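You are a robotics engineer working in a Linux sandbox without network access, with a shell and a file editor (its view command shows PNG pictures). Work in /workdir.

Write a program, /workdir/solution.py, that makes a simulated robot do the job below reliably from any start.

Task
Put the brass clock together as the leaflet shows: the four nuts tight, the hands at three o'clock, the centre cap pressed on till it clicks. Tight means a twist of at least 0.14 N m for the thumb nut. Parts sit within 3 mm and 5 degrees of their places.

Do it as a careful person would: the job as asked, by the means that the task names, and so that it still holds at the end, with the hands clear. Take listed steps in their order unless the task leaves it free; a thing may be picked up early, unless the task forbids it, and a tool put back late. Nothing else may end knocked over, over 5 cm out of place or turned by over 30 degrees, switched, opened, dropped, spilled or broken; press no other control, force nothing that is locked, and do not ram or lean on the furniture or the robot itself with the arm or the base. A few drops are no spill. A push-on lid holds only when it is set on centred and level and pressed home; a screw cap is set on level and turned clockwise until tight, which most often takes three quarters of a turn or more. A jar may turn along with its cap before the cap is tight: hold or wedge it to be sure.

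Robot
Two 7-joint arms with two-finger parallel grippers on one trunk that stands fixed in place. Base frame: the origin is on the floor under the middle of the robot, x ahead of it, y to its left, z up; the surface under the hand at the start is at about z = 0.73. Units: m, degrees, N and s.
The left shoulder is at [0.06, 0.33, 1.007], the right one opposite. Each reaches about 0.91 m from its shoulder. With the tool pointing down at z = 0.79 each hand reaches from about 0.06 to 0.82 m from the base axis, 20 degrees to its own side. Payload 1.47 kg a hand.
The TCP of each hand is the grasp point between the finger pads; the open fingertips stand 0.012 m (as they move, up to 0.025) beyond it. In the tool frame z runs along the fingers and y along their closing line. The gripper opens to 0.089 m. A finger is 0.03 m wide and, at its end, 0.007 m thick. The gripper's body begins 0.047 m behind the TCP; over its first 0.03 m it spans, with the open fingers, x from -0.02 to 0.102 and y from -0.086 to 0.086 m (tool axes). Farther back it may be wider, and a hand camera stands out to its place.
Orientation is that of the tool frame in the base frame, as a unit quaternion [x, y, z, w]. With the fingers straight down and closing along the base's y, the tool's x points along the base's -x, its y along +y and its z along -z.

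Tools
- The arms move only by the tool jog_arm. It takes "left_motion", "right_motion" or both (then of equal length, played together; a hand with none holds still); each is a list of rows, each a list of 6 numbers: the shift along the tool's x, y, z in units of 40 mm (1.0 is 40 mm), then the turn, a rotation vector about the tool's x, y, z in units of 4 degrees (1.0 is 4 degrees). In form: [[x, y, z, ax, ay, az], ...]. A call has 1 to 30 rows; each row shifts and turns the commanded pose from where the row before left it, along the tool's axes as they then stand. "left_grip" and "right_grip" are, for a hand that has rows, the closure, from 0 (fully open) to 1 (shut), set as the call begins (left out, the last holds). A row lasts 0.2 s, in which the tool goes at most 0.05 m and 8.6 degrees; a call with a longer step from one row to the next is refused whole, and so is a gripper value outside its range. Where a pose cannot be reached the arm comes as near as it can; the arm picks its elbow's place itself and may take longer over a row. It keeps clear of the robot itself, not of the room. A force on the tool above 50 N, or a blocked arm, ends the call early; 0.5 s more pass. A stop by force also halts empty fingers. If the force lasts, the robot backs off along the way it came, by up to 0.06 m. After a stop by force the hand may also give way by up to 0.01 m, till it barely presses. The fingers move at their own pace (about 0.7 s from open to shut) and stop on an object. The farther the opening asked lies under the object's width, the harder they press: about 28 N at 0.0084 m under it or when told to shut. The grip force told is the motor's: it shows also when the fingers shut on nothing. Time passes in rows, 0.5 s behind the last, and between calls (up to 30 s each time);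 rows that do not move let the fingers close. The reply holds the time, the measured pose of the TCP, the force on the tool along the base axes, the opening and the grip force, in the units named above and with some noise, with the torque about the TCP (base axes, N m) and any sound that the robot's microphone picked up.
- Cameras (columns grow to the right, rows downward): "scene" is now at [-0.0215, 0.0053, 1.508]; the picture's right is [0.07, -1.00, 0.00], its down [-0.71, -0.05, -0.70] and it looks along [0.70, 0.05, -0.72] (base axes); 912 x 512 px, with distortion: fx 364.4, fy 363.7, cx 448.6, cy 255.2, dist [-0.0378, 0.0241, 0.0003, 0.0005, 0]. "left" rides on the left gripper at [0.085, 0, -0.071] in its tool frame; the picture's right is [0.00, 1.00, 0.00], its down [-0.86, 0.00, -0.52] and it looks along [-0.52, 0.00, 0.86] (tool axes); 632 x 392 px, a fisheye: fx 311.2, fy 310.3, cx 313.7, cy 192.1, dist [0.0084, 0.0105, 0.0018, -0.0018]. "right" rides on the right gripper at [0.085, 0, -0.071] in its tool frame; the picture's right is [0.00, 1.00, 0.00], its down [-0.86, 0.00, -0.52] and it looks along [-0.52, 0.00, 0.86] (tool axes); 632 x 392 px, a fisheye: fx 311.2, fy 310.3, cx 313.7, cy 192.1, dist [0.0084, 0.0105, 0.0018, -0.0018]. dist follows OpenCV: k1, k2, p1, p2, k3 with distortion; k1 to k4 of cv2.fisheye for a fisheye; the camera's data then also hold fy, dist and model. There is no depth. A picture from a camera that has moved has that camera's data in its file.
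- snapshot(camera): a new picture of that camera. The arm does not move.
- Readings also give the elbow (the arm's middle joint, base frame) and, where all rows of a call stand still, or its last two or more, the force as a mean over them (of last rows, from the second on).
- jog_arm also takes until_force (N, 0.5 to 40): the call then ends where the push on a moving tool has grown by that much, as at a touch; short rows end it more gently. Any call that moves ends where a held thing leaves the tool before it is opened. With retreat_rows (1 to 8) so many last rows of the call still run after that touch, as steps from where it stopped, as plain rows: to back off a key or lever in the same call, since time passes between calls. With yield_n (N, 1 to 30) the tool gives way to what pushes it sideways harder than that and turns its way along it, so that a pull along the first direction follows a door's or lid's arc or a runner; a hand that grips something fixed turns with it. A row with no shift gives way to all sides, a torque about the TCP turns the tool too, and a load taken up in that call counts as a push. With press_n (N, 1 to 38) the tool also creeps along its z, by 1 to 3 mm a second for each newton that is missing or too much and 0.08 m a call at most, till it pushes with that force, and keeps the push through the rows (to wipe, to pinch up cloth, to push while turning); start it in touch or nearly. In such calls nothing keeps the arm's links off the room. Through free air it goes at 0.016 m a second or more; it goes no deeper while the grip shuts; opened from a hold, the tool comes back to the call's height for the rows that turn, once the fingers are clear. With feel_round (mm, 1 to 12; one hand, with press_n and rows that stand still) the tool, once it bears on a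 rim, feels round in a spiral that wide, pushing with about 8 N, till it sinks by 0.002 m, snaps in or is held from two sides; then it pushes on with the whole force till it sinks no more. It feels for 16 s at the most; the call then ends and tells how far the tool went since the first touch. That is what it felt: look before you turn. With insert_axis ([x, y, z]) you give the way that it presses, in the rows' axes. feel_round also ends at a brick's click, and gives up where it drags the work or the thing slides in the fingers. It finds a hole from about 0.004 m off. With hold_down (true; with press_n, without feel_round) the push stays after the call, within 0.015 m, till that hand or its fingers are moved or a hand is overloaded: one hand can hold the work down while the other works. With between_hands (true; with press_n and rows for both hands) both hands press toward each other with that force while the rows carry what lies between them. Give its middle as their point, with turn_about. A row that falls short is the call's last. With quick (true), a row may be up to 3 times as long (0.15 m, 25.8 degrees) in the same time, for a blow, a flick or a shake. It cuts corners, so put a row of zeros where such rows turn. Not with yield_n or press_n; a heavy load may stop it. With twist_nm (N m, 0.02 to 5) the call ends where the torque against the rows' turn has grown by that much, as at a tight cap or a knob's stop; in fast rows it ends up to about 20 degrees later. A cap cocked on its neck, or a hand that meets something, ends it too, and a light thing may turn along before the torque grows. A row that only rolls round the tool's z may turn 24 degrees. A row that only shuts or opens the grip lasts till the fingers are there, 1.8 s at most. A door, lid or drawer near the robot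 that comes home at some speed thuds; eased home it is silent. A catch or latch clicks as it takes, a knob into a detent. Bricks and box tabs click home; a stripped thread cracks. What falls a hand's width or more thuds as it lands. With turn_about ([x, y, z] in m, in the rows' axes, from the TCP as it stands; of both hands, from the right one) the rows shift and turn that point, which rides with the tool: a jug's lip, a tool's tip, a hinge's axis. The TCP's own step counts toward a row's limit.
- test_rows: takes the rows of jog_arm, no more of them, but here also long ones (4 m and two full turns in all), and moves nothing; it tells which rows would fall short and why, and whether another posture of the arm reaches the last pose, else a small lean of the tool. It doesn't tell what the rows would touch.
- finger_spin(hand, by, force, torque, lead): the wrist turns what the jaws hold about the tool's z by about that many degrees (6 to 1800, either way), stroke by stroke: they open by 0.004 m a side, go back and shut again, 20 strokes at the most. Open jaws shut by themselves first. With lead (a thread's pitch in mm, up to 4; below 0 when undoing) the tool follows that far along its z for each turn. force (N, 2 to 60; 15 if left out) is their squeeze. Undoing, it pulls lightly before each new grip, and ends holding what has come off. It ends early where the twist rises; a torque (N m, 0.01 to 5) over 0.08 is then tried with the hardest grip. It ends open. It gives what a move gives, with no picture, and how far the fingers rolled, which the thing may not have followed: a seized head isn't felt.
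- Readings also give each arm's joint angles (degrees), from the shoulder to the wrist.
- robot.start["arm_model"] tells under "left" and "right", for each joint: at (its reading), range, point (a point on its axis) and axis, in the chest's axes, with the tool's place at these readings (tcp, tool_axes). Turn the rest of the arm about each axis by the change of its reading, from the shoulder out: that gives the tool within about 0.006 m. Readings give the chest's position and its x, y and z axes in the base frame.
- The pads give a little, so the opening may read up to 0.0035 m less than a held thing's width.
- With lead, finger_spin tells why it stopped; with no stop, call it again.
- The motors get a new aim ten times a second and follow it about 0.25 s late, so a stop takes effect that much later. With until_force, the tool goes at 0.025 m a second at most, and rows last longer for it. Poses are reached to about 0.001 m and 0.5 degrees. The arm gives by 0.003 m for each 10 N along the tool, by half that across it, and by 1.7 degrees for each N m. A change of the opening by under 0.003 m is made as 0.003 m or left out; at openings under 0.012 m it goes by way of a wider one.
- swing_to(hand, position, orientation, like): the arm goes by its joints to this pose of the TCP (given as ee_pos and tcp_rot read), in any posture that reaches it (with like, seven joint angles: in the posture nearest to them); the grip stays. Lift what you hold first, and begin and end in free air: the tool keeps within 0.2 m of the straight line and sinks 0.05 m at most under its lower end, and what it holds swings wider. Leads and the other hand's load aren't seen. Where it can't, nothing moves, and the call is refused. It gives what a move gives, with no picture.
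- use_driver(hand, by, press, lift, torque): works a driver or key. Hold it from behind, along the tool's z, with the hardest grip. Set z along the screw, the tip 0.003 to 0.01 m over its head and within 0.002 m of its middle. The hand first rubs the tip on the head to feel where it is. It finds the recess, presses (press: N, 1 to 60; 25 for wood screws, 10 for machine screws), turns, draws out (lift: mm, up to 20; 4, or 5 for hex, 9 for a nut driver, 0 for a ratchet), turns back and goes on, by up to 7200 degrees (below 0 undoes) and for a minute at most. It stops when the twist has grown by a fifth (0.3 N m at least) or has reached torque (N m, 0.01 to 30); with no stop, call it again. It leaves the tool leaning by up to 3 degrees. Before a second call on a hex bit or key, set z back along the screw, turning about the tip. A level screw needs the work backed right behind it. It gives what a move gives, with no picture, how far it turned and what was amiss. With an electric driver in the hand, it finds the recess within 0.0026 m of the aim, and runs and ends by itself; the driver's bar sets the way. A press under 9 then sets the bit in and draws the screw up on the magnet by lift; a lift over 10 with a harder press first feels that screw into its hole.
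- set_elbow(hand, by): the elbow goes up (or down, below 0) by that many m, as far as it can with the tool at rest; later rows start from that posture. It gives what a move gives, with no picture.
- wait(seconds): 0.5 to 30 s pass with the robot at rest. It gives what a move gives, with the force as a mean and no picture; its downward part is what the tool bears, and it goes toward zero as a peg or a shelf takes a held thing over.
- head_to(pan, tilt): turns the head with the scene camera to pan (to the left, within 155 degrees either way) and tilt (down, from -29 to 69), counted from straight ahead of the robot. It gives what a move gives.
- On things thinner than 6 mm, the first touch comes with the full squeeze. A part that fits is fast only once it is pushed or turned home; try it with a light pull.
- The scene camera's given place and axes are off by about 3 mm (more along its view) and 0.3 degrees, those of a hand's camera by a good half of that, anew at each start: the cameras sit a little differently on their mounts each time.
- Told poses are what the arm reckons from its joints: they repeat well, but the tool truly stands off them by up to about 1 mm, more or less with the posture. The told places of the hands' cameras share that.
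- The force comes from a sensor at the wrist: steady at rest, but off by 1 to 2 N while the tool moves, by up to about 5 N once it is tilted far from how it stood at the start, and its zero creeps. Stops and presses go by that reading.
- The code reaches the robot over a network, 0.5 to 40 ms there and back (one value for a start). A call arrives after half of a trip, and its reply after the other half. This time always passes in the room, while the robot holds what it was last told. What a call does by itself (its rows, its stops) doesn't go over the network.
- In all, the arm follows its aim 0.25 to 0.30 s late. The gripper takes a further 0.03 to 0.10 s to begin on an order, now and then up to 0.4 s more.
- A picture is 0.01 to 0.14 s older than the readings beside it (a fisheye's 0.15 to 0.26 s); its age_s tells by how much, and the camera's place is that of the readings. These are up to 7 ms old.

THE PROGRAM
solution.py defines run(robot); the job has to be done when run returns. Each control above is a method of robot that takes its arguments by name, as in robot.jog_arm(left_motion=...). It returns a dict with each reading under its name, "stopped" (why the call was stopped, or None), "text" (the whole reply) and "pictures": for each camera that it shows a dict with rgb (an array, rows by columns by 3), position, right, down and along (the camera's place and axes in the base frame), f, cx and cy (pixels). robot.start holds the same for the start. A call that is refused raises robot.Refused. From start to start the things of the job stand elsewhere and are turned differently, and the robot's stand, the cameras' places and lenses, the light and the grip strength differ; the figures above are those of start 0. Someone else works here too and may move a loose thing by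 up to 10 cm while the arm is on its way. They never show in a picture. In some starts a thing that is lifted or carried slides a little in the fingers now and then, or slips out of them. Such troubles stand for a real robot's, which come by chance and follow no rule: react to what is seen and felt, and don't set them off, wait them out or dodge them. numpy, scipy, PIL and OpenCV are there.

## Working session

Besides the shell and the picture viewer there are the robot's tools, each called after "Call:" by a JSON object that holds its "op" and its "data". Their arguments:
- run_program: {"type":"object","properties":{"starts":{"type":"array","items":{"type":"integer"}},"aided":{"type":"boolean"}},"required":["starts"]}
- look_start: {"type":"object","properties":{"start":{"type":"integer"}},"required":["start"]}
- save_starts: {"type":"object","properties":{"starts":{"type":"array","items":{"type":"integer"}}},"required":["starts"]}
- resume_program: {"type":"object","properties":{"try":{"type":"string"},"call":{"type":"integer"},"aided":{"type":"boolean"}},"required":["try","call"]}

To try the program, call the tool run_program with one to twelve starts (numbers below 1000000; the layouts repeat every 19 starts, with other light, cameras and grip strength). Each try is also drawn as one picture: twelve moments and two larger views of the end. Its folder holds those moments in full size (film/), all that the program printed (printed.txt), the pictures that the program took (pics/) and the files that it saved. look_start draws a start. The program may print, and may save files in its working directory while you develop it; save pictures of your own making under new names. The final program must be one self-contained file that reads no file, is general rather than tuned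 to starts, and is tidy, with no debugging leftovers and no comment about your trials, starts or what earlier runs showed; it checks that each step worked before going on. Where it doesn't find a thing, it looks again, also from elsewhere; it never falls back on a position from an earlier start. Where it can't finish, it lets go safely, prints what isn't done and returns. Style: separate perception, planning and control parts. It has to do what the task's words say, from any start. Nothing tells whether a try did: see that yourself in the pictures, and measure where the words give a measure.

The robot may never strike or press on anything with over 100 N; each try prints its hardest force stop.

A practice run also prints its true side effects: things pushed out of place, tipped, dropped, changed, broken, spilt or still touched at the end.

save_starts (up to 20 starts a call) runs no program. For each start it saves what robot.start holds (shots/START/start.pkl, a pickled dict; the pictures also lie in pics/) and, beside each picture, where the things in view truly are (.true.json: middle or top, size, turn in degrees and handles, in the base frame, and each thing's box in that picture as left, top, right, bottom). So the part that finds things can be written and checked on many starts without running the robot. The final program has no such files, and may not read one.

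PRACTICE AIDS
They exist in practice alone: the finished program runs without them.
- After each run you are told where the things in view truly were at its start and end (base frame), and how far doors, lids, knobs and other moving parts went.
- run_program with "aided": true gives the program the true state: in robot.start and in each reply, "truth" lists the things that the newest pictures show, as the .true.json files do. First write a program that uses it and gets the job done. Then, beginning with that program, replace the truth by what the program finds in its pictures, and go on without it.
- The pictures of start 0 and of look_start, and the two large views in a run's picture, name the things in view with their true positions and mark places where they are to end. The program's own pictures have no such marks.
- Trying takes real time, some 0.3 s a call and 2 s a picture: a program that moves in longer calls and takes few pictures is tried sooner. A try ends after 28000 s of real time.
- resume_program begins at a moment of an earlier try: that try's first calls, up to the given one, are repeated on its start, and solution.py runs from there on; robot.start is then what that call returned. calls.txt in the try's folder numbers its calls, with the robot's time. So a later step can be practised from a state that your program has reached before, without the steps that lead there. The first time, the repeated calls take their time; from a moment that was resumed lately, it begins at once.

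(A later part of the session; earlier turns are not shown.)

Call:
{"op": "run_program", "data": {"starts": [13,15,16,17,18,20,21,22,23,24,25,26], "aided": true}}

```text
start 13: the program ran to its end; ended at 1818 s after 791 calls; force stops 0; side effects: none; picture: runs/022_start13/film.png
truly, at the start (base frame, m): clock back plate middle [0.8, 0.061, 0.783], turned -102.0 degrees; spring barrel middle [0.758, 0.388, 0.767], turned -93.0 degrees; escape wheel middle [0.661, 0.303, 0.767], turned -93.0 degrees; clock anchor middle [0.665, 0.389, 0.767], turned -93.0 degrees; large clock wheel middle [0.753, 0.293, 0.767], turned -93.0 degrees; medium clock wheel middle [0.749, 0.208, 0.767], turned -93.0 degrees; hour wheel middle [0.657, 0.223, 0.752], turned -93.0 degrees; clock pillar middle [0.639, -0.123, 0.767], turned -92.0 degrees; clock pillar middle [0.638, -0.168, 0.767], turned -92.0 degrees; clock pillar middle [0.636, -0.213, 0.767], turned -92.0 degrees; clock pillar middle [0.634, -0.258, 0.767], turned -92.0 degrees; hour hand middle [0.613, -0.306, 0.748], turned -92.0 degrees; minute hand middle [0.618, -0.347, 0.748], turned -92.0 degrees; clock front plate middle [0.827, -0.143, 0.752], turned -94.0 degrees; clock dial middle [0.781, -0.341, 0.739], turned -115.0 degrees; thumb nut middle [0.581, -0.121, 0.75], turned -92.0 degrees
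truly, at the end (base frame, m): clock back plate middle [0.623, 0.004, 0.783], turned -88.0 degrees; spring barrel middle [0.584, 0.02, 0.769], turned -118.0 degrees; escape wheel middle [0.65, -0.005, 0.769], turned -118.0 degrees; clock anchor middle [0.657, 0.024, 0.769], turned -105.0 degrees; large clock wheel middle [0.616, 0.003, 0.769], turned -118.0 degrees; medium clock wheel middle [0.629, -0.026, 0.769], turned -114.0 degrees; hour wheel middle [0.616, 0.003, 0.803], turned -24.0 degrees; clock pillar middle [0.675, 0.063, 0.769], turned -77.0 degrees; clock pillar middle [0.68, -0.053, 0.769], turned -77.0 degrees; clock pillar middle [0.552, 0.059, 0.769], turned -79.0 degrees; clock pillar middle [0.556, -0.057, 0.769], turned -78.0 degrees; hour hand middle [0.617, -0.011, 0.815], turned -178.0 degrees; minute hand middle [0.638, 0.004, 0.823], turned -88.0 degrees; clock front plate middle [0.624, 0.004, 0.796], turned -88.0 degrees; clock dial middle [0.616, 0.004, 0.8], turned -88.0 degrees; thumb nut middle [0.676, 0.064, 0.801], turned -93.0 degrees
Setback: nut 1 has not come tight
Setback: nut 3 has not come tight
The clock is together.

start 15: the program ran to its end; ended at 511 s after 324 calls; force stops 0; side effects: none; picture: runs/022_start15/film.png
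truly, at the start (base frame, m): clock back plate middle [0.793, 0.053, 0.783], turned -89.0 degrees; spring barrel middle [0.753, 0.381, 0.767], turned -112.0 degrees; escape wheel middle [0.633, 0.334, 0.767], turned -112.0 degrees; clock anchor middle [0.666, 0.414, 0.767], turned -112.0 degrees; large clock wheel middle [0.717, 0.294, 0.767], turned -112.0 degrees; medium clock wheel middle [0.684, 0.215, 0.767], turned -112.0 degrees; hour wheel middle [0.602, 0.26, 0.752], turned -112.0 degrees; clock pillar middle [0.639, -0.084, 0.767], turned -93.0 degrees; clock pillar middle [0.636, -0.129, 0.767], turned -93.0 degrees; clock pillar middle [0.634, -0.174, 0.767], turned -93.0 degrees; clock pillar middle [0.632, -0.219, 0.767], turned -93.0 degrees; hour hand middle [0.61, -0.267, 0.748], turned -93.0 degrees; minute hand middle [0.614, -0.309, 0.748], turned -93.0 degrees; clock front plate middle [0.827, -0.14, 0.752], turned -88.0 degrees; clock dial middle [0.876, -0.31, 0.739], turned -87.0 degrees; thumb nut middle [0.581, -0.082, 0.75], turned -93.0 degrees
truly, at the end (base frame, m): clock back plate middle [0.622, 0.035, 0.783], turned -100.0 degrees; spring barrel middle [0.587, 0.059, 0.769], turned -144.0 degrees; escape wheel middle [0.646, 0.021, 0.769], turned -142.0 degrees; clock anchor middle [0.659, 0.047, 0.769], turned -117.0 degrees; large clock wheel middle [0.708, 0.294, 0.769], turned -130.0 degrees; medium clock wheel middle [0.684, 0.215, 0.767], turned -112.0 degrees; hour wheel middle [0.602, 0.26, 0.752], turned -112.0 degrees; clock pillar middle [0.639, -0.084, 0.767], turned -93.0 degrees; clock pillar middle [0.636, -0.129, 0.767], turned -93.0 degrees; clock pillar middle [0.634, -0.174, 0.767], turned -93.0 degrees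; clock pillar middle [0.632, -0.219, 0.767], turned -93.0 degrees; hour hand middle [0.61, -0.267, 0.748], turned -93.0 degrees; minute hand middle [0.614, -0.309, 0.748], turned -93.0 degrees; clock front plate middle [0.827, -0.14, 0.752], turned -88.0 degrees; clock dial middle [0.876, -0.31, 0.739], turned -87.0 degrees; thumb nut middle [0.581, -0.082, 0.75], turned -93.0 degrees
Setback: the left arm fell short of its target
Setback: the left arm fell short of its target
Setback: the left arm fell short of its target
Setback: the left arm fell short of its target
Setback: the left arm fell short of its target
Setback: what the left hand held has slipped out
Setback: the large wheel is not where it was
Setback: the large wheel is not where it was
Setback: the large wheel is not where it was
Setback: the large wheel is not where it was
Setback: the large wheel is not where it was
Not done: put on the large wheel; put on the medium wheel; put on the pillar 1; put on the pillar 2; put on the pillar 3; put on the pillar 4; set the anchor straight; put on the front plate; screw on nut 1; screw on nut 2; screw on nut 3; screw on nut 4; put on the dial; put on the hour wheel; put on the hour hand; put on the minute hand; set the hands to three o'clock; press the cap on; check the hands

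start 16: the program ran to its end; ended at 499 s after 301 calls; force stops 0; side effects: none; picture: runs/022_start16/film.png
truly, at the start (base frame, m): clock back plate middle [0.724, 0.06, 0.783], turned -108.0 degrees; spring barrel middle [0.748, 0.444, 0.767], turned -58.0 degrees; escape wheel middle [0.717, 0.319, 0.767], turned -58.0 degrees; clock anchor middle [0.671, 0.392, 0.767], turned -58.0 degrees; large clock wheel middle [0.799, 0.364, 0.767], turned -58.0 degrees; medium clock wheel middle [0.844, 0.292, 0.767], turned -58.0 degrees; hour wheel middle [0.759, 0.251, 0.752], turned -58.0 degrees; clock pillar middle [0.647, -0.095, 0.767], turned -88.0 degrees; clock pillar middle [0.649, -0.14, 0.767], turned -88.0 degrees; clock pillar middle [0.65, -0.185, 0.767], turned -88.0 degrees; clock pillar middle [0.652, -0.23, 0.767], turned -88.0 degrees; hour hand middle [0.633, -0.279, 0.748], turned -88.0 degrees; minute hand middle [0.641, -0.32, 0.748], turned -88.0 degrees; clock front plate middle [0.788, -0.146, 0.752], turned -93.0 degrees; clock dial middle [0.763, -0.336, 0.739], turned -98.0 degrees; thumb nut middle [0.589, -0.097, 0.75], turned -88.0 degrees
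truly, at the end (base frame, m): clock back plate middle [0.616, 0.02, 0.783], turned -91.0 degrees; spring barrel middle [0.577, 0.038, 0.769], turned -94.0 degrees; escape wheel middle [0.642, 0.01, 0.769], turned -97.0 degrees; clock anchor middle [0.651, 0.039, 0.769], turned -106.0 degrees; large clock wheel middle [0.608, 0.021, 0.769], turned -95.0 degrees; medium clock wheel middle [0.845, 0.306, 0.76], turned -59.0 degrees; hour wheel middle [0.759, 0.251, 0.752], turned -58.0 degrees; clock pillar middle [0.647, -0.095, 0.767], turned -88.0 degrees; clock pillar middle [0.649, -0.14, 0.767], turned -88.0 degrees; clock pillar middle [0.65, -0.185, 0.767], turned -88.0 degrees; clock pillar middle [0.652, -0.23, 0.767], turned -88.0 degrees; hour hand middle [0.633, -0.279, 0.748], turned -88.0 degrees; minute hand middle [0.641, -0.32, 0.748], turned -88.0 degrees; clock front plate middle [0.788, -0.146, 0.752], turned -93.0 degrees; clock dial middle [0.763, -0.336, 0.739], turned -98.0 degrees; thumb nut middle [0.589, -0.097, 0.75], turned -88.0 degrees
Setback: what the left hand held has slipped out
Setback: the medium wheel is not where it was
Setback: the medium wheel is not where it was
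Setback: the medium wheel is not where it was
Setback: the medium wheel is not where it was
Setback: the medium wheel is not where it was
Not done: put on the medium wheel; put on the pillar 1; put on the pillar 2; put on the pillar 3; put on the pillar 4; set the anchor straight; put on the front plate; screw on nut 1; screw on nut 2; screw on nut 3; screw on nut 4; put on the dial; put on the hour wheel; put on the hour hand; put on the minute hand; set the hands to three o'clock; press the cap on; check the hands

start 17: the program ran to its end; ended at 1724 s after 765 calls; force stops 0; side effects: none; picture: runs/022_start17/film.png
truly, at the start (base frame, m): clock back plate middle [0.758, 0.033, 0.783], turned -93.0 degrees; spring barrel middle [0.698, 0.401, 0.767], turned -68.0 degrees; escape wheel middle [0.645, 0.283, 0.767], turned -68.0 degrees; clock anchor middle [0.613, 0.363, 0.767], turned -68.0 degrees; large clock wheel middle [0.734, 0.312, 0.767], turned -68.0 degrees; medium clock wheel middle [0.765, 0.234, 0.767], turned -68.0 degrees; hour wheel middle [0.675, 0.208, 0.752], turned -68.0 degrees; clock pillar middle [0.649, -0.118, 0.767], turned -98.0 degrees; clock pillar middle [0.643, -0.162, 0.767], turned -98.0 degrees; clock pillar middle [0.638, -0.207, 0.767], turned -98.0 degrees; clock pillar middle [0.632, -0.251, 0.767], turned -98.0 degrees; hour hand middle [0.605, -0.297, 0.748], turned -98.0 degrees; minute hand middle [0.606, -0.339, 0.748], turned -98.0 degrees; clock front plate middle [0.812, -0.138, 0.752], turned -88.0 degrees; clock dial middle [0.815, -0.324, 0.739], turned -73.0 degrees; thumb nut middle [0.592, -0.11, 0.75], turned -98.0 degrees
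truly, at the end (base frame, m): clock back plate middle [0.617, 0.016, 0.783], turned -90.0 degrees; spring barrel middle [0.578, 0.033, 0.769], turned -103.0 degrees; escape wheel middle [0.642, 0.006, 0.769], turned -98.0 degrees; clock anchor middle [0.651, 0.034, 0.769], turned -106.0 degrees; large clock wheel middle [0.609, 0.015, 0.769], turned -92.0 degrees; medium clock wheel middle [0.621, -0.015, 0.769], turned -108.0 degrees; hour wheel middle [0.609, 0.016, 0.803], turned -17.0 degrees; clock pillar middle [0.671, 0.073, 0.769], turned -88.0 degrees; clock pillar middle [0.671, -0.043, 0.769], turned -85.0 degrees; clock pillar middle [0.547, 0.074, 0.769], turned -65.0 degrees; clock pillar middle [0.546, -0.042, 0.769], turned -79.0 degrees; hour hand middle [0.609, 0.0, 0.815], turned 179.0 degrees; minute hand middle [0.631, 0.016, 0.823], turned -90.0 degrees; clock front plate middle [0.617, 0.016, 0.796], turned -91.0 degrees; clock dial middle [0.61, 0.016, 0.8], turned -91.0 degrees; thumb nut middle [0.672, 0.073, 0.801], turned -94.0 degrees
Setback: what the right hand held has slipped out
The clock is together.

start 18: the program ran to its end; ended at 1815 s after 769 calls; force stops 0; side effects: none; picture: runs/022_start18/film.png
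truly, at the start (base frame, m): clock back plate middle [0.724, 0.044, 0.783], turned -75.0 degrees; spring barrel middle [0.699, 0.424, 0.767], turned -80.0 degrees; escape wheel middle [0.624, 0.319, 0.767], turned -80.0 degrees; clock anchor middle [0.608, 0.405, 0.767], turned -80.0 degrees; large clock wheel middle [0.716, 0.331, 0.767], turned -80.0 degrees; medium clock wheel middle [0.732, 0.247, 0.767], turned -80.0 degrees; hour wheel middle [0.638, 0.24, 0.752], turned -80.0 degrees; clock pillar middle [0.664, -0.104, 0.767], turned -95.0 degrees; clock pillar middle [0.66, -0.149, 0.767], turned -95.0 degrees; clock pillar middle [0.656, -0.194, 0.767], turned -95.0 degrees; clock pillar middle [0.652, -0.239, 0.767], turned -95.0 degrees; hour hand middle [0.628, -0.286, 0.748], turned -95.0 degrees; minute hand middle [0.631, -0.327, 0.748], turned -95.0 degrees; clock front plate middle [0.797, -0.14, 0.752], turned -90.0 degrees; clock dial middle [0.785, -0.335, 0.739], turned -84.0 degrees; thumb nut middle [0.606, -0.099, 0.75], turned -95.0 degrees
truly, at the end (base frame, m): clock back plate middle [0.615, 0.017, 0.783], turned -84.0 degrees; spring barrel middle [0.575, 0.031, 0.769], turned -115.0 degrees; escape wheel middle [0.642, 0.011, 0.769], turned -93.0 degrees; clock anchor middle [0.647, 0.04, 0.769], turned -99.0 degrees; large clock wheel middle [0.607, 0.017, 0.769], turned -94.0 degrees; medium clock wheel middle [0.622, -0.012, 0.769], turned -108.0 degrees; hour wheel middle [0.608, 0.017, 0.803], turned -16.0 degrees; clock pillar middle [0.663, 0.081, 0.769], turned -76.0 degrees; clock pillar middle [0.675, -0.035, 0.769], turned -93.0 degrees; clock pillar middle [0.539, 0.068, 0.769], turned -78.0 degrees; clock pillar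 middle [0.551, -0.048, 0.769], turned -77.0 degrees; hour hand middle [0.609, 0.002, 0.815], turned -174.0 degrees; minute hand middle [0.629, 0.019, 0.823], turned -84.0 degrees; clock front plate middle [0.615, 0.018, 0.796], turned -84.0 degrees; clock dial middle [0.608, 0.017, 0.8], turned -84.0 degrees; thumb nut middle [0.663, 0.081, 0.801], turned 17.0 degrees
Setback: nut 4 has not come tight
The clock is together.

start 20: the program ran to its end; ended at 1854 s after 830 calls; force stops 0; side effects: none; picture: runs/022_start20/film.png
truly, at the start (base frame, m): clock back plate middle [0.791, 0.06, 0.783], turned -78.0 degrees; spring barrel middle [0.698, 0.415, 0.767], turned -82.0 degrees; escape wheel middle [0.618, 0.313, 0.767], turned -82.0 degrees; clock anchor middle [0.606, 0.399, 0.767], turned -82.0 degrees; large clock wheel middle [0.711, 0.321, 0.767], turned -82.0 degrees; medium clock wheel middle [0.722, 0.236, 0.767], turned -82.0 degrees; hour wheel middle [0.628, 0.234, 0.752], turned -82.0 degrees; clock pillar middle [0.663, -0.142, 0.767], turned -98.0 degrees; clock pillar middle [0.656, -0.187, 0.767], turned -98.0 degrees; clock pillar middle [0.649, -0.232, 0.767], turned -98.0 degrees; clock pillar middle [0.643, -0.276, 0.767], turned -98.0 degrees; hour hand middle [0.616, -0.322, 0.748], turned -98.0 degrees; minute hand middle [0.616, -0.363, 0.748], turned -98.0 degrees; clock front plate middle [0.827, -0.129, 0.752], turned -88.0 degrees; clock dial middle [0.815, -0.299, 0.739], turned -86.0 degrees; thumb nut middle [0.605, -0.134, 0.75], turned -98.0 degrees
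truly, at the end (base frame, m): clock back plate middle [0.62, 0.006, 0.783], turned -86.0 degrees; spring barrel middle [0.581, 0.02, 0.769], turned -116.0 degrees; escape wheel middle [0.647, -0.002, 0.769], turned -93.0 degrees; clock anchor middle [0.653, 0.027, 0.769], turned -100.0 degrees; large clock wheel middle [0.612, 0.005, 0.769], turned -95.0 degrees; medium clock wheel middle [0.627, -0.024, 0.769], turned -111.0 degrees; hour wheel middle [0.613, 0.005, 0.803], turned -16.0 degrees; clock pillar middle [0.67, 0.067, 0.769], turned -77.0 degrees; clock pillar middle [0.679, -0.049, 0.769], turned -93.0 degrees; clock pillar middle [0.547, 0.058, 0.769], turned -80.0 degrees; clock pillar middle [0.555, -0.057, 0.769], turned -79.0 degrees; hour hand middle [0.614, -0.01, 0.815], turned -176.0 degrees; minute hand middle [0.634, 0.007, 0.823], turned -86.0 degrees; clock front plate middle [0.62, 0.006, 0.796], turned -86.0 degrees; clock dial middle [0.613, 0.006, 0.8], turned -85.0 degrees; thumb nut middle [0.67, 0.067, 0.801], turned -58.0 degrees
Setback: the left arm fell short of its target
Setback: the left arm fell short of its target
Setback: nut 2 has not come tight
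Setback: nut 4 has not come tight
The clock is together.

start 21: the program ran to its end; ended at 1642 s after 722 calls; force stops 0; side effects: none; picture: runs/022_start21/film.png
truly, at the start (base frame, m): clock back plate middle [0.782, 0.078, 0.783], turned -88.0 degrees; spring barrel middle [0.706, 0.427, 0.767], turned -88.0 degrees; escape wheel middle [0.616, 0.334, 0.767], turned -88.0 degrees; clock anchor middle [0.614, 0.421, 0.767], turned -88.0 degrees; large clock wheel middle [0.709, 0.332, 0.767], turned -88.0 degrees; medium clock wheel middle [0.712, 0.247, 0.767], turned -88.0 degrees; hour wheel middle [0.619, 0.254, 0.752], turned -88.0 degrees; clock pillar middle [0.622, -0.098, 0.767], turned -83.0 degrees; clock pillar middle [0.628, -0.143, 0.767], turned -83.0 degrees; clock pillar middle [0.633, -0.188, 0.767], turned -83.0 degrees; clock pillar middle [0.639, -0.232, 0.767], turned -83.0 degrees; hour hand middle [0.626, -0.283, 0.748], turned -83.0 degrees; minute hand middle [0.638, -0.323, 0.748], turned -83.0 degrees; clock front plate middle [0.812, -0.139, 0.752], turned -82.0 degrees; clock dial middle [0.867, -0.323, 0.739], turned -136.0 degrees; thumb nut middle [0.564, -0.106, 0.75], turned -83.0 degrees
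truly, at the end (base frame, m): clock back plate middle [0.614, 0.019, 0.783], turned -89.0 degrees; spring barrel middle [0.576, 0.036, 0.769], turned -119.0 degrees; escape wheel middle [0.641, 0.009, 0.769], turned -119.0 degrees; clock anchor middle [0.648, 0.039, 0.769], turned -105.0 degrees; large clock wheel middle [0.607, 0.018, 0.769], turned -119.0 degrees; medium clock wheel middle [0.62, -0.011, 0.769], turned -117.0 degrees; hour wheel middle [0.607, 0.019, 0.803], turned -26.0 degrees; clock pillar middle [0.667, 0.078, 0.769], turned -74.0 degrees; clock pillar middle [0.67, -0.039, 0.769], turned -78.0 degrees; clock pillar middle [0.544, 0.075, 0.769], turned -44.0 degrees; clock pillar middle [0.546, -0.041, 0.769], turned -59.0 degrees; hour hand middle [0.607, 0.004, 0.815], turned -179.0 degrees; minute hand middle [0.628, 0.019, 0.823], turned -89.0 degrees; clock front plate middle [0.614, 0.019, 0.796], turned -89.0 degrees; clock dial middle [0.607, 0.018, 0.8], turned -89.0 degrees; thumb nut middle [0.668, 0.078, 0.801], turned -93.0 degrees
The clock is together.

start 22: the program ran to its end; ended at 1736 s after 736 calls; force stops 0; side effects: none; picture: runs/022_start22/film.png
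truly, at the start (base frame, m): clock back plate middle [0.757, 0.064, 0.783], turned -99.0 degrees; spring barrel middle [0.711, 0.409, 0.767], turned -93.0 degrees; escape wheel middle [0.613, 0.324, 0.767], turned -93.0 degrees; clock anchor middle [0.618, 0.411, 0.767], turned -93.0 degrees; large clock wheel middle [0.706, 0.314, 0.767], turned -93.0 degrees; medium clock wheel middle [0.701, 0.229, 0.767], turned -93.0 degrees; hour wheel middle [0.609, 0.244, 0.752], turned -93.0 degrees; clock pillar middle [0.632, -0.123, 0.767], turned -93.0 degrees; clock pillar middle [0.63, -0.168, 0.767], turned -93.0 degrees; clock pillar middle [0.627, -0.213, 0.767], turned -93.0 degrees; clock pillar middle [0.624, -0.258, 0.767], turned -93.0 degrees; hour hand middle [0.602, -0.306, 0.748], turned -93.0 degrees; minute hand middle [0.606, -0.347, 0.748], turned -93.0 degrees; clock front plate middle [0.756, -0.14, 0.752], turned -91.0 degrees; clock dial middle [0.801, -0.342, 0.739], turned -109.0 degrees; thumb nut middle [0.574, -0.12, 0.75], turned -93.0 degrees
truly, at the end (base frame, m): clock back plate middle [0.612, 0.018, 0.783], turned -89.0 degrees; spring barrel middle [0.573, 0.035, 0.769], turned -140.0 degrees; escape wheel middle [0.638, 0.009, 0.769], turned -119.0 degrees; clock anchor middle [0.647, 0.038, 0.769], turned -105.0 degrees; large clock wheel middle [0.605, 0.018, 0.769], turned -119.0 degrees; medium clock wheel middle [0.618, -0.012, 0.769], turned -135.0 degrees; hour wheel middle [0.604, 0.018, 0.803], turned -46.0 degrees; clock pillar middle [0.666, 0.077, 0.769], turned -82.0 degrees; clock pillar middle [0.667, -0.039, 0.769], turned -80.0 degrees; clock pillar middle [0.542, 0.075, 0.769], turned -69.0 degrees; clock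 pillar middle [0.543, -0.041, 0.769], turned -82.0 degrees; hour hand middle [0.605, 0.003, 0.815], turned -179.0 degrees; minute hand middle [0.626, 0.018, 0.823], turned -90.0 degrees; clock front plate middle [0.612, 0.018, 0.796], turned -89.0 degrees; clock dial middle [0.605, 0.018, 0.8], turned -89.0 degrees; thumb nut middle [0.666, 0.077, 0.801], turned -76.0 degrees
The clock is together.

start 23: the program ran to its end; ended at 1744 s after 783 calls; force stops 0; side effects: none; picture: runs/022_start23/film.png
truly, at the start (base frame, m): clock back plate middle [0.802, 0.047, 0.783], turned -87.0 degrees; spring barrel middle [0.77, 0.388, 0.767], turned -119.0 degrees; escape wheel middle [0.646, 0.353, 0.767], turned -119.0 degrees; clock anchor middle [0.687, 0.43, 0.767], turned -119.0 degrees; large clock wheel middle [0.725, 0.305, 0.767], turned -119.0 degrees; medium clock wheel middle [0.684, 0.23, 0.767], turned -119.0 degrees; hour wheel middle [0.608, 0.283, 0.752], turned -119.0 degrees; clock pillar middle [0.667, -0.11, 0.767], turned -90.0 degrees; clock pillar middle [0.667, -0.155, 0.767], turned -90.0 degrees; clock pillar middle [0.668, -0.2, 0.767], turned -90.0 degrees; clock pillar middle [0.668, -0.245, 0.767], turned -90.0 degrees; hour hand middle [0.648, -0.294, 0.748], turned -90.0 degrees; minute hand middle [0.654, -0.335, 0.748], turned -90.0 degrees; clock front plate middle [0.809, -0.132, 0.752], turned -92.0 degrees; clock dial middle [0.846, -0.305, 0.739], turned -89.0 degrees; thumb nut middle [0.609, -0.11, 0.75], turned -90.0 degrees
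truly, at the end (base frame, m): clock back plate middle [0.615, 0.017, 0.783], turned -88.0 degrees; spring barrel middle [0.576, 0.034, 0.769], turned -144.0 degrees; escape wheel middle [0.642, 0.008, 0.769], turned -145.0 degrees; clock anchor middle [0.649, 0.037, 0.769], turned -105.0 degrees; large clock wheel middle [0.608, 0.017, 0.769], turned -145.0 degrees; medium clock wheel middle [0.621, -0.012, 0.769], turned -151.0 degrees; hour wheel middle [0.608, 0.017, 0.803], turned -69.0 degrees; clock pillar middle [0.668, 0.076, 0.769], turned -81.0 degrees; clock pillar middle [0.671, -0.04, 0.769], turned -78.0 degrees; clock pillar middle [0.544, 0.073, 0.769], turned -62.0 degrees; clock pillar middle [0.547, -0.043, 0.769], turned -79.0 degrees; hour hand middle [0.609, 0.002, 0.815], turned -178.0 degrees; minute hand middle [0.629, 0.018, 0.823], turned -88.0 degrees; clock front plate middle [0.616, 0.018, 0.796], turned -89.0 degrees; clock dial middle [0.609, 0.018, 0.8], turned -88.0 degrees; thumb nut middle [0.668, 0.077, 0.801], turned -91.0 degrees
Setback: the nut 3 is not where it was
The clock is together.

start 24: the program ran to its end; ended at 1928 s after 814 calls; force stops 0; side effects: none; picture: runs/022_start24/film.png
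truly, at the start (base frame, m): clock back plate middle [0.711, 0.042, 0.783], turned -81.0 degrees; spring barrel middle [0.708, 0.431, 0.767], turned -61.0 degrees; escape wheel middle [0.67, 0.307, 0.767], turned -61.0 degrees; clock anchor middle [0.628, 0.383, 0.767], turned -61.0 degrees; large clock wheel middle [0.754, 0.348, 0.767], turned -61.0 degrees; medium clock wheel middle [0.795, 0.273, 0.767], turned -61.0 degrees; hour wheel middle [0.709, 0.237, 0.752], turned -61.0 degrees; clock pillar middle [0.655, -0.126, 0.767], turned -96.0 degrees; clock pillar middle [0.651, -0.171, 0.767], turned -96.0 degrees; clock pillar middle [0.646, -0.216, 0.767], turned -96.0 degrees; clock pillar middle [0.641, -0.26, 0.767], turned -96.0 degrees; hour hand middle [0.616, -0.307, 0.748], turned -96.0 degrees; minute hand middle [0.619, -0.348, 0.748], turned -96.0 degrees; clock front plate middle [0.78, -0.134, 0.752], turned -90.0 degrees; clock dial middle [0.83, -0.307, 0.739], turned -102.0 degrees; thumb nut middle [0.598, -0.12, 0.75], turned -96.0 degrees
truly, at the end (base frame, m): clock back plate middle [0.615, 0.02, 0.783], turned -87.0 degrees; spring barrel middle [0.576, 0.036, 0.769], turned -100.0 degrees; escape wheel middle [0.642, 0.011, 0.769], turned -90.0 degrees; clock anchor middle [0.649, 0.04, 0.769], turned -101.0 degrees; large clock wheel middle [0.608, 0.019, 0.769], turned -90.0 degrees; medium clock wheel middle [0.622, -0.01, 0.769], turned 0.0 degrees; hour wheel middle [0.608, 0.019, 0.803], turned -17.0 degrees; clock pillar middle [0.667, 0.08, 0.769], turned -83.0 degrees; clock pillar middle [0.672, -0.036, 0.769], turned -77.0 degrees; clock pillar middle [0.543, 0.074, 0.769], turned -61.0 degrees; clock pillar middle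 [0.548, -0.041, 0.769], turned -80.0 degrees; hour hand middle [0.609, 0.005, 0.815], turned -177.0 degrees; minute hand middle [0.629, 0.02, 0.823], turned -88.0 degrees; clock front plate middle [0.615, 0.02, 0.796], turned -87.0 degrees; clock dial middle [0.608, 0.019, 0.8], turned -87.0 degrees; thumb nut middle [0.667, 0.08, 0.801], turned -104.0 degrees
Setback: nut 1 has not come tight
Setback: nut 1 has not come tight
Setback: nut 1 has not come tight
Setback: nut 4 has not come tight
The clock is together.

start 25: the program ran to its end; ended at 1773 s after 770 calls; force stops 0; side effects: none; picture: runs/022_start25/film.png
truly, at the start (base frame, m): clock back plate middle [0.698, 0.059, 0.783], turned -92.0 degrees; spring barrel middle [0.799, 0.407, 0.767], turned -116.0 degrees; escape wheel middle [0.676, 0.367, 0.767], turned -116.0 degrees; clock anchor middle [0.715, 0.445, 0.767], turned -116.0 degrees; large clock wheel middle [0.758, 0.322, 0.767], turned -116.0 degrees; medium clock wheel middle [0.72, 0.245, 0.767], turned -116.0 degrees; hour wheel middle [0.641, 0.295, 0.752], turned -116.0 degrees; clock pillar middle [0.637, -0.098, 0.767], turned -90.0 degrees; clock pillar middle [0.637, -0.143, 0.767], turned -90.0 degrees; clock pillar middle [0.637, -0.188, 0.767], turned -90.0 degrees; clock pillar middle [0.637, -0.233, 0.767], turned -90.0 degrees; hour hand middle [0.616, -0.282, 0.748], turned -90.0 degrees; minute hand middle [0.623, -0.323, 0.748], turned -90.0 degrees; clock front plate middle [0.778, -0.132, 0.752], turned -80.0 degrees; clock dial middle [0.834, -0.34, 0.739], turned -144.0 degrees; thumb nut middle [0.579, -0.098, 0.75], turned -90.0 degrees
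truly, at the end (base frame, m): clock back plate middle [0.613, 0.02, 0.783], turned -88.0 degrees; spring barrel middle [0.574, 0.036, 0.769], turned -139.0 degrees; escape wheel middle [0.64, 0.011, 0.769], turned -141.0 degrees; clock anchor middle [0.648, 0.04, 0.769], turned -104.0 degrees; large clock wheel middle [0.606, 0.019, 0.769], turned -143.0 degrees; medium clock wheel middle [0.62, -0.01, 0.769], turned -153.0 degrees; hour wheel middle [0.606, 0.019, 0.803], turned -65.0 degrees; clock pillar middle [0.666, 0.08, 0.769], turned -97.0 degrees; clock pillar middle [0.67, -0.037, 0.769], turned -82.0 degrees; clock pillar middle [0.542, 0.075, 0.769], turned -67.0 degrees; clock pillar middle [0.546, -0.041, 0.769], turned -82.0 degrees; hour hand middle [0.607, 0.005, 0.815], turned -178.0 degrees; minute hand middle [0.627, 0.02, 0.823], turned -88.0 degrees; clock front plate middle [0.613, 0.02, 0.796], turned -88.0 degrees; clock dial middle [0.606, 0.019, 0.8], turned -88.0 degrees; thumb nut middle [0.666, 0.08, 0.801], turned -91.0 degrees
Setback: nut 1 has not come tight
Setback: nut 3 has not come tight
The clock is together.

start 26: the program ran to its end; ended at 1802 s after 774 calls; force stops 0; side effects: none; picture: runs/022_start26/film.png
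truly, at the start (base frame, m): clock back plate middle [0.73, 0.059, 0.783], turned -107.0 degrees; spring barrel middle [0.693, 0.422, 0.767], turned -92.0 degrees; escape wheel middle [0.597, 0.335, 0.767], turned -92.0 degrees; clock anchor middle [0.6, 0.422, 0.767], turned -92.0 degrees; large clock wheel middle [0.69, 0.327, 0.767], turned -92.0 degrees; medium clock wheel middle [0.687, 0.242, 0.767], turned -92.0 degrees; hour wheel middle [0.594, 0.255, 0.752], turned -92.0 degrees; clock pillar middle [0.63, -0.104, 0.767], turned -83.0 degrees; clock pillar middle [0.635, -0.149, 0.767], turned -83.0 degrees; clock pillar middle [0.641, -0.194, 0.767], turned -83.0 degrees; clock pillar middle [0.646, -0.239, 0.767], turned -83.0 degrees; hour hand middle [0.632, -0.29, 0.748], turned -83.0 degrees; minute hand middle [0.643, -0.329, 0.748], turned -83.0 degrees; clock front plate middle [0.784, -0.121, 0.752], turned -89.0 degrees; clock dial middle [0.814, -0.263, 0.739], turned -87.0 degrees; thumb nut middle [0.572, -0.111, 0.75], turned -83.0 degrees
truly, at the end (base frame, m): clock back plate middle [0.613, 0.019, 0.783], turned -90.0 degrees; spring barrel middle [0.575, 0.037, 0.769], turned -141.0 degrees; escape wheel middle [0.639, 0.009, 0.769], turned -105.0 degrees; clock anchor middle [0.648, 0.038, 0.769], turned -106.0 degrees; large clock wheel middle [0.606, 0.02, 0.769], turned -124.0 degrees; medium clock wheel middle [0.618, -0.011, 0.769], turned -136.0 degrees; hour wheel middle [0.606, 0.019, 0.803], turned -45.0 degrees; clock pillar middle [0.667, 0.077, 0.769], turned -62.0 degrees; clock pillar middle [0.667, -0.039, 0.769], turned -84.0 degrees; clock pillar middle [0.544, 0.077, 0.769], turned -45.0 degrees; clock pillar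 middle [0.543, -0.039, 0.769], turned -38.0 degrees; hour hand middle [0.605, 0.005, 0.815], turned -180.0 degrees; minute hand middle [0.627, 0.019, 0.823], turned -90.0 degrees; clock front plate middle [0.613, 0.019, 0.796], turned -90.0 degrees; clock dial middle [0.605, 0.019, 0.8], turned -90.0 degrees; thumb nut middle [0.667, 0.077, 0.801], turned -77.0 degrees
Setback: nut 3 has not come tight
Setback: nut 3 has not come tight
The clock is together.
```

```bash
cd /workdir; for s in 13 17 18 20 21 22 23 24 25 26; do echo "== $s"; grep -h -E "spin|proof" runs/022_start$s/notes.txt | sed -e "s/'head pan[^']*', //" -e "s/'stopped: the twist at the wrist rose to the torque asked for'/TORQUE/" -e "s/'fingers rolled: //" -e "s/'strokes: //" | awk '{printf "%s %s z%s w%s %s %s %s | ", $1,$3,$4,$8,$10,$11,$12; if ($3=="proof") print ""}'; done
```

```text
== 13
c415 spin z2.50 w146.50 [1080.0', 7']  | c416 spin z1.00 w-5.30 [782.0', 7', TORQUE] | c419 proof z-0.80 w80.10 [90.0', 3']  | 
c437 spin z3.30 w25.50 [21.0', 2', TORQUE] | c440 proof z0.30 w26.30 [1.0', 2', TORQUE] | 
c480 spin z1.10 w142.80 [1080.0', 7']  | c481 spin z-1.60 w-0.90 [792.0', 7', TORQUE] | c484 proof z0.60 w0.90 [1.0', 2', TORQUE] | 
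c522 spin z1.20 w141.90 [1080.0', 7']  | c523 spin z-1.30 w-11.10 [776.0', 7', TORQUE] | c526 proof z-0.30 w70.90 [90.0', 2']  | 
c546 spin z2.60 w1.90 [1.0', 2', TORQUE] | c549 proof z0.10 w60.70 [59.0', 4', TORQUE] | 
c589 spin z2.80 w175.10 [940.0', 6']  | c590 spin z-0.10 w174.90 [900.0', 6']  | c591 spin z-0.30 w-89.00 [243.0', 5', TORQUE] | c594 proof z-0.40 w-87.00 [1.0', 2', TORQUE] | 
== 17
c419 spin z1.20 w145.80 [1080.0', 7']  | c420 spin z-1.10 w-3.90 [782.0', 7', TORQUE] | c423 proof z-0.10 w-2.10 [1.0', 2', TORQUE] | 
c463 spin z2.10 w162.20 [920.0', 6']  | c464 spin z-0.10 w4.60 [952.0', 8', TORQUE] | c467 proof z-0.10 w7.00 [1.0', 2', TORQUE] | 
c524 spin z2.80 w160.80 [920.0', 6']  | c525 spin z-0.80 w-7.00 [952.0', 8', TORQUE] | c528 proof z0.40 w-5.50 [1.0', 2', TORQUE] | 
c565 spin z2.00 w142.00 [1080.0', 7']  | c566 spin z-0.70 w-6.20 [786.0', 7', TORQUE] | c569 proof z0.10 w26.60 [35.0', 2', TORQUE] | 
== 18
c437 spin z2.50 w163.90 [920.0', 6']  | c438 spin z1.00 w35.40 [976.0', 8', TORQUE] | c441 proof z0.00 w37.70 [0.0', 2', TORQUE] | 
c481 spin z3.20 w161.30 [920.0', 6']  | c482 spin z-0.30 w40.20 [924.0', 8', TORQUE] | c485 proof z-0.30 w43.00 [1.0', 2', TORQUE] | 
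c522 spin z2.10 w143.40 [1080.0', 7']  | c523 spin z-0.90 w42.90 [774.0', 7', TORQUE] | c526 proof z0.20 w45.10 [1.0', 2', TORQUE] | 
c563 spin z1.80 w140.90 [1080.0', 7']  | c564 spin z0.20 w45.30 [785.0', 7', TORQUE] | c567 proof z-0.10 w130.20 [90.0', 2']  | 
c585 spin z3.60 w131.00 [173.0', 4', TORQUE] | c588 proof z0.80 w128.90 [51.0', 3', TORQUE] | 
== 20
c462 spin z1.40 w144.50 [1080.0', 7']  | c463 spin z0.00 w-8.30 [791.0', 7', TORQUE] | c466 proof z0.00 w-6.20 [0.0', 2', TORQUE] | 
c505 spin z1.80 w144.00 [1080.0', 7']  | c506 spin z-0.20 w-14.00 [766.0', 7', TORQUE] | c509 proof z-0.60 w69.80 [90.0', 3']  | 
c527 spin z3.20 w13.00 [1.0', 2', TORQUE] | c530 proof z-0.70 w15.90 [1.0', 2', TORQUE] | 
c568 spin z2.30 w143.50 [1080.0', 7']  | c569 spin z0.60 w35.50 [831.0', 7']  | c570 spin z0.60 w41.70 [1.0', 2', TORQUE] | c573 proof z-0.10 w43.00 [1.0', 2', TORQUE] | 
c611 spin z2.80 w140.70 [1080.0', 7']  | c612 spin z0.80 w-11.10 [785.0', 7', TORQUE] | c615 proof z-0.60 w73.70 [90.0', 3']  | 
c633 spin z3.00 w-1.90 [1.0', 2', TORQUE] | c636 proof z-0.40 w18.10 [21.0', 2', TORQUE] | 
== 21
c412 spin z1.60 w146.60 [1080.0', 7']  | c413 spin z0.20 w-4.00 [783.0', 7', TORQUE] | c416 proof z0.10 w-2.90 [1.0', 2', TORQUE] | 
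c455 spin z1.00 w143.80 [1080.0', 7']  | c456 spin z-1.90 w0.00 [792.0', 7', TORQUE] | c459 proof z-0.20 w0.70 [1.0', 2', TORQUE] | 
c496 spin z1.30 w143.00 [1080.0', 7']  | c497 spin z-1.50 w4.60 [792.0', 7', TORQUE] | c500 proof z0.20 w6.60 [1.0', 2', TORQUE] | 
c537 spin z3.10 w140.90 [1080.0', 7']  | c538 spin z0.90 w36.10 [763.0', 7', TORQUE] | c541 proof z-0.30 w37.60 [1.0', 2', TORQUE] | 
== 22
c423 spin z2.90 w144.20 [1080.0', 7']  | c424 spin z0.90 w11.20 [793.0', 7', TORQUE] | c427 proof z-0.20 w37.80 [21.0', 2', TORQUE] | 
c466 spin z1.00 w163.20 [920.0', 6']  | c467 spin z-1.90 w164.50 [900.0', 6']  | c468 spin z-1.60 w2.50 [46.0', 2', TORQUE] | c471 proof z0.10 w4.70 [1.0', 2', TORQUE] | 
c508 spin z1.10 w160.50 [920.0', 6']  | c509 spin z-4.50 w1.10 [926.0', 8', TORQUE] | c512 proof z0.20 w3.40 [1.0', 2', TORQUE] | 
c549 spin z1.40 w175.50 [940.0', 6']  | c550 spin z-1.90 w47.30 [925.0', 8', TORQUE] | c553 proof z0.20 w48.50 [1.0', 2', TORQUE] | 
== 23
c417 spin z2.10 w145.30 [1080.0', 7']  | c418 spin z0.00 w-7.80 [768.0', 7', TORQUE] | c421 proof z0.00 w-3.30 [2.0', 2', TORQUE] | 
c460 spin z1.00 w145.00 [1080.0', 7']  | c461 spin z-1.60 w4.00 [793.0', 7', TORQUE] | c464 proof z0.50 w5.30 [1.0', 2', TORQUE] | 
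c534 spin z0.80 w129.80 [1080.0', 7']  | c535 spin z-2.20 w9.70 [764.0', 7', TORQUE] | c538 proof z0.20 w16.90 [1.0', 2', TORQUE] | 
c575 spin z1.00 w140.90 [1080.0', 7']  | c576 spin z-1.20 w-6.20 [788.0', 7', TORQUE] | c579 proof z0.10 w-6.10 [1.0', 2', TORQUE] | 
== 24
c420 spin z2.40 w145.30 [1080.0', 7']  | c421 spin z-0.20 w34.10 [822.0', 8']  | c422 spin z-0.30 w6.60 [143.0', 4', TORQUE] | c425 proof z-0.20 w89.10 [90.0', 2']  | 
c443 spin z3.40 w6.50 [1.0', 2', TORQUE] | c446 proof z-0.10 w89.40 [90.0', 2']  | 
c464 spin z3.60 w7.80 [1.0', 2', TORQUE] | c467 proof z-0.00 w90.10 [90.0', 3']  | 
c485 spin z3.50 w6.50 [1.0', 2', TORQUE] | c488 proof z0.30 w9.10 [30.0', 2', TORQUE] | 
c527 spin z-0.10 w144.90 [1080.0', 7']  | c528 spin z-3.10 w1.00 [793.0', 7', TORQUE] | c531 proof z-0.50 w1.90 [1.0', 2', TORQUE] | 
c568 spin z2.50 w141.80 [1080.0', 7']  | c569 spin z0.00 w0.50 [793.0', 7', TORQUE] | c572 proof z0.00 w1.40 [1.0', 2', TORQUE] | 
c609 spin z1.90 w141.90 [1080.0', 7']  | c610 spin z0.20 w-10.30 [787.0', 7', TORQUE] | c613 proof z0.20 w75.50 [90.0', 2']  | 
c631 spin z3.60 w-90.10 [252.0', 7', TORQUE] | c634 proof z-0.10 w-62.40 [21.0', 2', TORQUE] | 
== 25
c410 spin z2.30 w145.50 [1080.0', 7']  | c411 spin z-0.10 w-4.50 [792.0', 7', TORQUE] | c414 proof z-0.10 w78.40 [90.0', 2']  | 
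c432 spin z3.00 w23.30 [17.0', 2', TORQUE] | c435 proof z0.20 w25.60 [1.0', 2', TORQUE] | 
c474 spin z2.50 w144.30 [1080.0', 7']  | c475 spin z-0.10 w0.60 [793.0', 7', TORQUE] | c478 proof z-0.60 w60.10 [59.0', 4', TORQUE] | 
c515 spin z1.30 w142.10 [1080.0', 7']  | c516 spin z-1.00 w-11.20 [776.0', 7', TORQUE] | c519 proof z-0.20 w71.00 [90.0', 2']  | 
c539 spin z3.40 w2.00 [1.0', 2', TORQUE] | c542 proof z0.20 w2.00 [1.0', 2', TORQUE] | 
c581 spin z1.60 w141.90 [1080.0', 7']  | c582 spin z0.00 w43.00 [842.0', 7']  | c583 spin z0.00 w47.50 [1.0', 2', TORQUE] | c586 proof z-0.10 w77.50 [29.0', 2', TORQUE] | 
== 26
c417 spin z2.40 w144.30 [1080.0', 7']  | c418 spin z1.30 w-16.00 [766.0', 7', TORQUE] | c421 proof z0.20 w-14.80 [1.0', 2', TORQUE] | 
c460 spin z1.50 w162.20 [920.0', 6']  | c461 spin z-1.30 w4.70 [952.0', 8', TORQUE] | c464 proof z0.10 w5.00 [1.0', 2', TORQUE] | 
c501 spin z2.20 w141.90 [1080.0', 7']  | c502 spin z0.00 w-21.00 [766.0', 7', TORQUE] | c505 proof z-0.60 w60.90 [90.0', 3']  | 
c525 spin z3.40 w19.00 [192.0', 4', TORQUE] | c528 proof z-0.30 w102.30 [90.0', 2']  | 
c546 spin z3.70 w17.30 [15.0', 2', TORQUE] | c549 proof z-0.20 w21.10 [1.0', 2', TORQUE] | 
c588 spin z2.60 w140.50 [1080.0', 7']  | c589 spin z0.70 w33.60 [763.0', 7', TORQUE] | c592 proof z0.20 w64.30 [77.0', 4', TORQUE] | 
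```

```bash
cd /workdir; for s in 15 16; do echo "== $s"; grep -n -E "SETBACK|LOST|find|take|done" runs/022_start$s/notes.txt | cut -c1-210 | tail -42; done; echo; grep -B3 -A3 SETBACK runs/022_start20/notes.txt | head -24 | cut -c1-200
```

```text
== 15
1:c2 v-1 == done get the arms ready t=7
8:c13 v2 == done find the parts t=21
9:c22 v4 SETBACK the left arm fell short of its target
10:c32 v6 SETBACK the left arm fell short of its target
11:c41 v8 SETBACK the left arm fell short of its target
12:c51 v10 SETBACK the left arm fell short of its target
13:c61 v12 SETBACK the left arm fell short of its target
15:c73 v15 == done calibrate the left camera t=106
18:c78 v16 take cap right yaw 30 lean 0 (678.90 -25.19 730.00 yaw -0.00) s0.72 n50 [-0.02 0.75 0.00]
21:c99 v18 take back plate left yaw -14 lean 24 (785.73 53.22 746.21 yaw 0.72) s0.78 n861 [0.22 -0.03 0.21]
24:c114 v19 == done bring the back plate near t=176
26:c126 v22 == done calibrate the right camera t=203
27:c132 v23 take anchor left yaw -7 lean 0 (667.76 417.51 743.94 yaw -112.18) s0.92 n170 [-1.81 0.42 -0.06]
37:c158 v27 == done put on the anchor t=254
38:c161 v28 take escape wheel left yaw 7 lean 0 (633.20 334.29 743.97 yaw -22.45) s0.71 n100 [-3.26 -2.67 -0.03]
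48:c187 v32 == done put on the escape wheel t=294
49:c190 v33 take barrel left yaw 8 lean 0 (753.78 381.95 744.08 yaw -22.45) s0.88 n186 [-2.42 -2.59 0.08]
59:c216 v37 == done put on the barrel t=338
60:c219 v38 take large wheel left yaw -8 lean 0 (717.17 294.14 744.05 yaw -22.45) s0.91 n159 [-2.75 -2.60 0.05]
63:c229 v39 SETBACK what the left hand held has slipped out
64:c230 v39 LOST large wheel (717.02 294.53 850.55 yaw -22.47 tilt 0.1)
65:c236 v41 take large wheel left yaw -7 lean 0 (713.52 293.52 744.01 yaw -22.45) s0.43 n159 [-3.65 -0.61 0.01]
66:c236 v41 SETBACK the large wheel is not where it was
67:c254 v45 find large wheel (787.78 310.50 730.00 yaw 0.00) s0.12 n158 (707.81 294.79 744.00 yaw -0.00) s0.57 n159 (717.17 294.14 744.00 yaw 0.00) s0.00 n0 was (717.17 294.14 744.00 yaw -22.45)
68:c257 v46 take large wheel left yaw -0 lean 0 (707.84 294.46 744.02 yaw -0.00) s0.36 n159 [0.03 -0.33 0.02]
69:c257 v46 SETBACK the large wheel is not where it was
70:c275 v50 find large wheel (751.66 224.74 730.00 yaw -0.00) s0.13 n159 (700.87 296.35 744.00 yaw -0.00) s0.37 n159 (717.17 294.14 744.00 yaw 0.00) s0.00 n0 was (707.81 294.79 744.00 yaw -0.00)
71:c278 v51 take large wheel left yaw 0 lean 0 (708.14 294.49 743.96 yaw 0.00) s0.41 n159 [0.33 -0.30 -0.04]
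72:c278 v51 SETBACK the large wheel is not where it was
73:c296 v55 find large wheel (864.75 -304.21 730.00 yaw 0.00) s0.45 n155 (701.61 295.76 744.00 yaw 0.00) s0.44 n159 (578.73 -104.80 744.00 yaw 0.00) s0.36 n148 was (707.81 294.79 744.00 yaw -0.00)
74:c299 v56 take large wheel left yaw 0 lean 0 (707.87 295.01 744.03 yaw -0.00) s0.36 n159 [0.06 0.22 0.03]
75:c299 v56 SETBACK the large wheel is not where it was
76:c317 v60 find large wheel (873.91 -297.29 730.00 yaw -0.00) s0.43 n148 (701.49 295.62 744.00 yaw 0.00) s0.34 n159 (619.09 -285.19 744.00 yaw 0.00) s0.31 n159 was (707.81 294.79 744.00 yaw -0.00)
77:c320 v61 take large wheel left yaw 0 lean 0 (708.45 294.58 744.01 yaw -0.00) s0.37 n159 [0.64 -0.20 0.01]
78:c320 v61 SETBACK the large wheel is not where it was
== 16
1:c2 v-1 == done get the arms ready t=7
8:c13 v2 == done find the parts t=22
10:c25 v5 == done calibrate the left camera t=60
13:c28 v6 take cap left yaw -30 lean 0 (594.46 26.31 730.00 yaw 0.00) s0.70 n50 [-2.20 -0.32 0.00]
16:c47 v8 take back plate left yaw -34 lean 6 (715.95 63.05 745.98 yaw -18.29) s0.90 n866 [0.17 -0.15 -0.02]
19:c62 v9 == done bring the back plate near t=124
21:c74 v12 == done calibrate the right camera t=151
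22:c79 v13 take anchor left yaw 17 lean 0 (668.75 395.30 744.00 yaw -58.45) s0.95 n176 [-2.88 2.09 -0.00]
32:c105 v17 == done put on the anchor t=201
33:c108 v18 take escape wheel left yaw 2 lean 0 (716.27 319.17 743.94 yaw 32.01) s0.74 n100 [-1.33 -0.52 -0.06]
43:c134 v22 == done put on the escape wheel t=241
44:c137 v23 take barrel left yaw 2 lean 0 (747.96 444.68 744.13 yaw 32.01) s0.89 n186 [-0.51 -0.11 0.13]
54:c163 v27 == done put on the barrel t=285
55:c166 v28 take large wheel left yaw 2 lean 12 (797.92 364.18 744.05 yaw 32.01) s0.94 n159 [-0.92 -0.06 0.05]
66:c193 v32 == done put on the large wheel t=332
67:c196 v33 take medium wheel left yaw 2 lean 24 (843.03 291.97 743.96 yaw 32.01) s0.95 n139 [-0.87 -0.20 -0.04]
70:c206 v34 SETBACK what the left hand held has slipped out
71:c207 v34 LOST medium wheel (843.85 291.73 834.58 yaw 32.00 tilt 0.2)
72:c213 v36 take medium wheel left yaw 2 lean 24 (854.30 290.88 743.98 yaw 32.01) s0.29 n139 [11.27 -1.09 -0.02]
73:c213 v36 SETBACK the medium wheel is not where it was
74:c231 v40 find medium wheel (950.05 213.04 730.00 yaw 0.00) s0.33 n60 (839.26 288.99 744.00 yaw 0.00) s0.42 n139 (843.03 291.97 744.00 yaw 0.00) s0.00 n0 was (843.03 291.97 744.00 yaw 32.01)
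75:c234 v41 take medium wheel left yaw 2 lean 24 (843.26 291.73 744.01 yaw 32.01) s0.25 n139 [0.23 -0.25 0.01]
76:c234 v41 SETBACK the medium wheel is not where it was
77:c252 v45 find medium wheel (952.64 213.55 730.00 yaw 0.00) s0.28 n7 (822.31 326.37 744.00 yaw 0.00) s0.37 n139 (843.03 291.97 744.00 yaw 0.00) s0.00 n0 was (843.03 291.97 744.00 yaw 32.01)
78:c255 v46 take medium wheel left yaw 2 lean 24 (843.40 293.28 743.99 yaw 32.01) s0.29 n139 [0.37 1.31 -0.01]
79:c255 v46 SETBACK the medium wheel is not where it was
80:c273 v50 find medium wheel (760.80 -324.08 730.00 yaw -0.00) s0.20 n139 (819.68 314.98 744.00 yaw 0.00) s0.35 n139 (585.69 -119.39 744.00 yaw -0.00) s0.40 n139 was (843.03 291.97 744.00 yaw 32.01)
81:c276 v51 take medium wheel left yaw 2 lean 24 (842.97 293.38 744.00 yaw 32.01) s0.37 n139 [-0.05 1.41 -0.00]
82:c276 v51 SETBACK the medium wheel is not where it was
83:c294 v55 find medium wheel (768.52 -327.61 730.00 yaw 0.00) s0.27 n139 (822.58 327.05 744.00 yaw -0.00) s0.37 n139 (581.34 -116.16 744.00 yaw -0.00) s0.35 n139 was (843.03 291.97 744.00 yaw 32.01)
84:c297 v56 take medium wheel left yaw 2 lean 24 (855.09 290.65 744.00 yaw 32.01) s0.34 n139 [12.07 -1.33 0.00]
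85:c297 v56 SETBACK the medium wheel is not where it was

c13 v2 survey dial (817.08 -297.54 730.80 yaw 3.82) s0.84 n370
c13 v2 survey cap (652.03 -28.82 730.00 yaw -0.00) s0.80 n50
c13 v2 == done find the parts t=22
c23 v4 SETBACK the left arm fell short of its target
c33 v6 SETBACK the left arm fell short of its target
c45 v9 calibrated left [-0.25 -0.07 -1.05] [-0.19 0.12 0.18] (784.26 58.21 746.00 yaw 11.72) s0.89 n948 (784.26 58.21 746.00 yaw 11.72) s0.88 n946 (784.26 58.21 746.00 yaw 11.72) s0.89 n866
c45 v9 == done calibrate the left camera t=76
c45 v9 way (616.00 4.00 746.00 yaw 0.00)
--
c505 v80   spin 1.80 [0.70 -0.40 -0.20] 144.00 32.30 ['head pan, tilt: [-2.5, 46.8]', 'fingers rolled: 1080.0', 'strokes: 7']
c506 v80   spin -0.20 [0.50 -0.80 -0.50] -14.00 32.30 ['fingers rolled: 766.0', 'strokes: 7', 'stopped: the twist at the wrist rose to the torque asked for']
c509 v80   proof -0.60 [0.40 -0.80 -0.40] 69.80 32.30 ['head pan, tilt: [-2.5, 46.8]', 'fingers rolled: 90.0', 'strokes: 3']
c514 v80 SETBACK nut 2 has not come tight
c518 v81   clock (613.59 7.46 746.09 yaw 3.99) s0.68 n563 [-0.22 -0.35 0.09]
c518 v81   seated 0.92 74 (0.06 0.09 0.68 yaw -0.00)
c521 v82   clock (613.31 7.52 745.85 yaw 3.97) s0.73 n658 [-0.28 0.05 -0.15]
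--
c611 v92   spin 2.80 [0.30 -0.80 0.10] 140.70 32.30 ['head pan, tilt: [-2.5, 46.8]', 'fingers rolled: 1080.0', 'strokes: 7']
c612 v92   spin 0.80 [0.40 -0.20 -0.10] -11.10 32.30 ['fingers rolled: 785.0', 'strokes: 7', 'stopped: the twist at the wrist rose to the torque asked for']
c615 v92   proof -0.60 [0.00 -0.30 0.10] 73.70 32.30 ['head pan, tilt: [-2.5, 46.8]', 'fingers rolled: 90.0', 'strokes: 3']
c620 v92 SETBACK nut 4 has not come tight
c624 v93   clock (612.03 7.31 745.85 yaw 4.27) s0.78 n395 [-0.67 -0.49 -0.15]
c624 v93   seated 0.89 74 (0.18 -0.29 0.31 yaw 0.00)
c627 v94   clock (611.88 7.26 746.18 yaw 4.37) s0.88 n160 [-0.15 -0.05 0.18]
```

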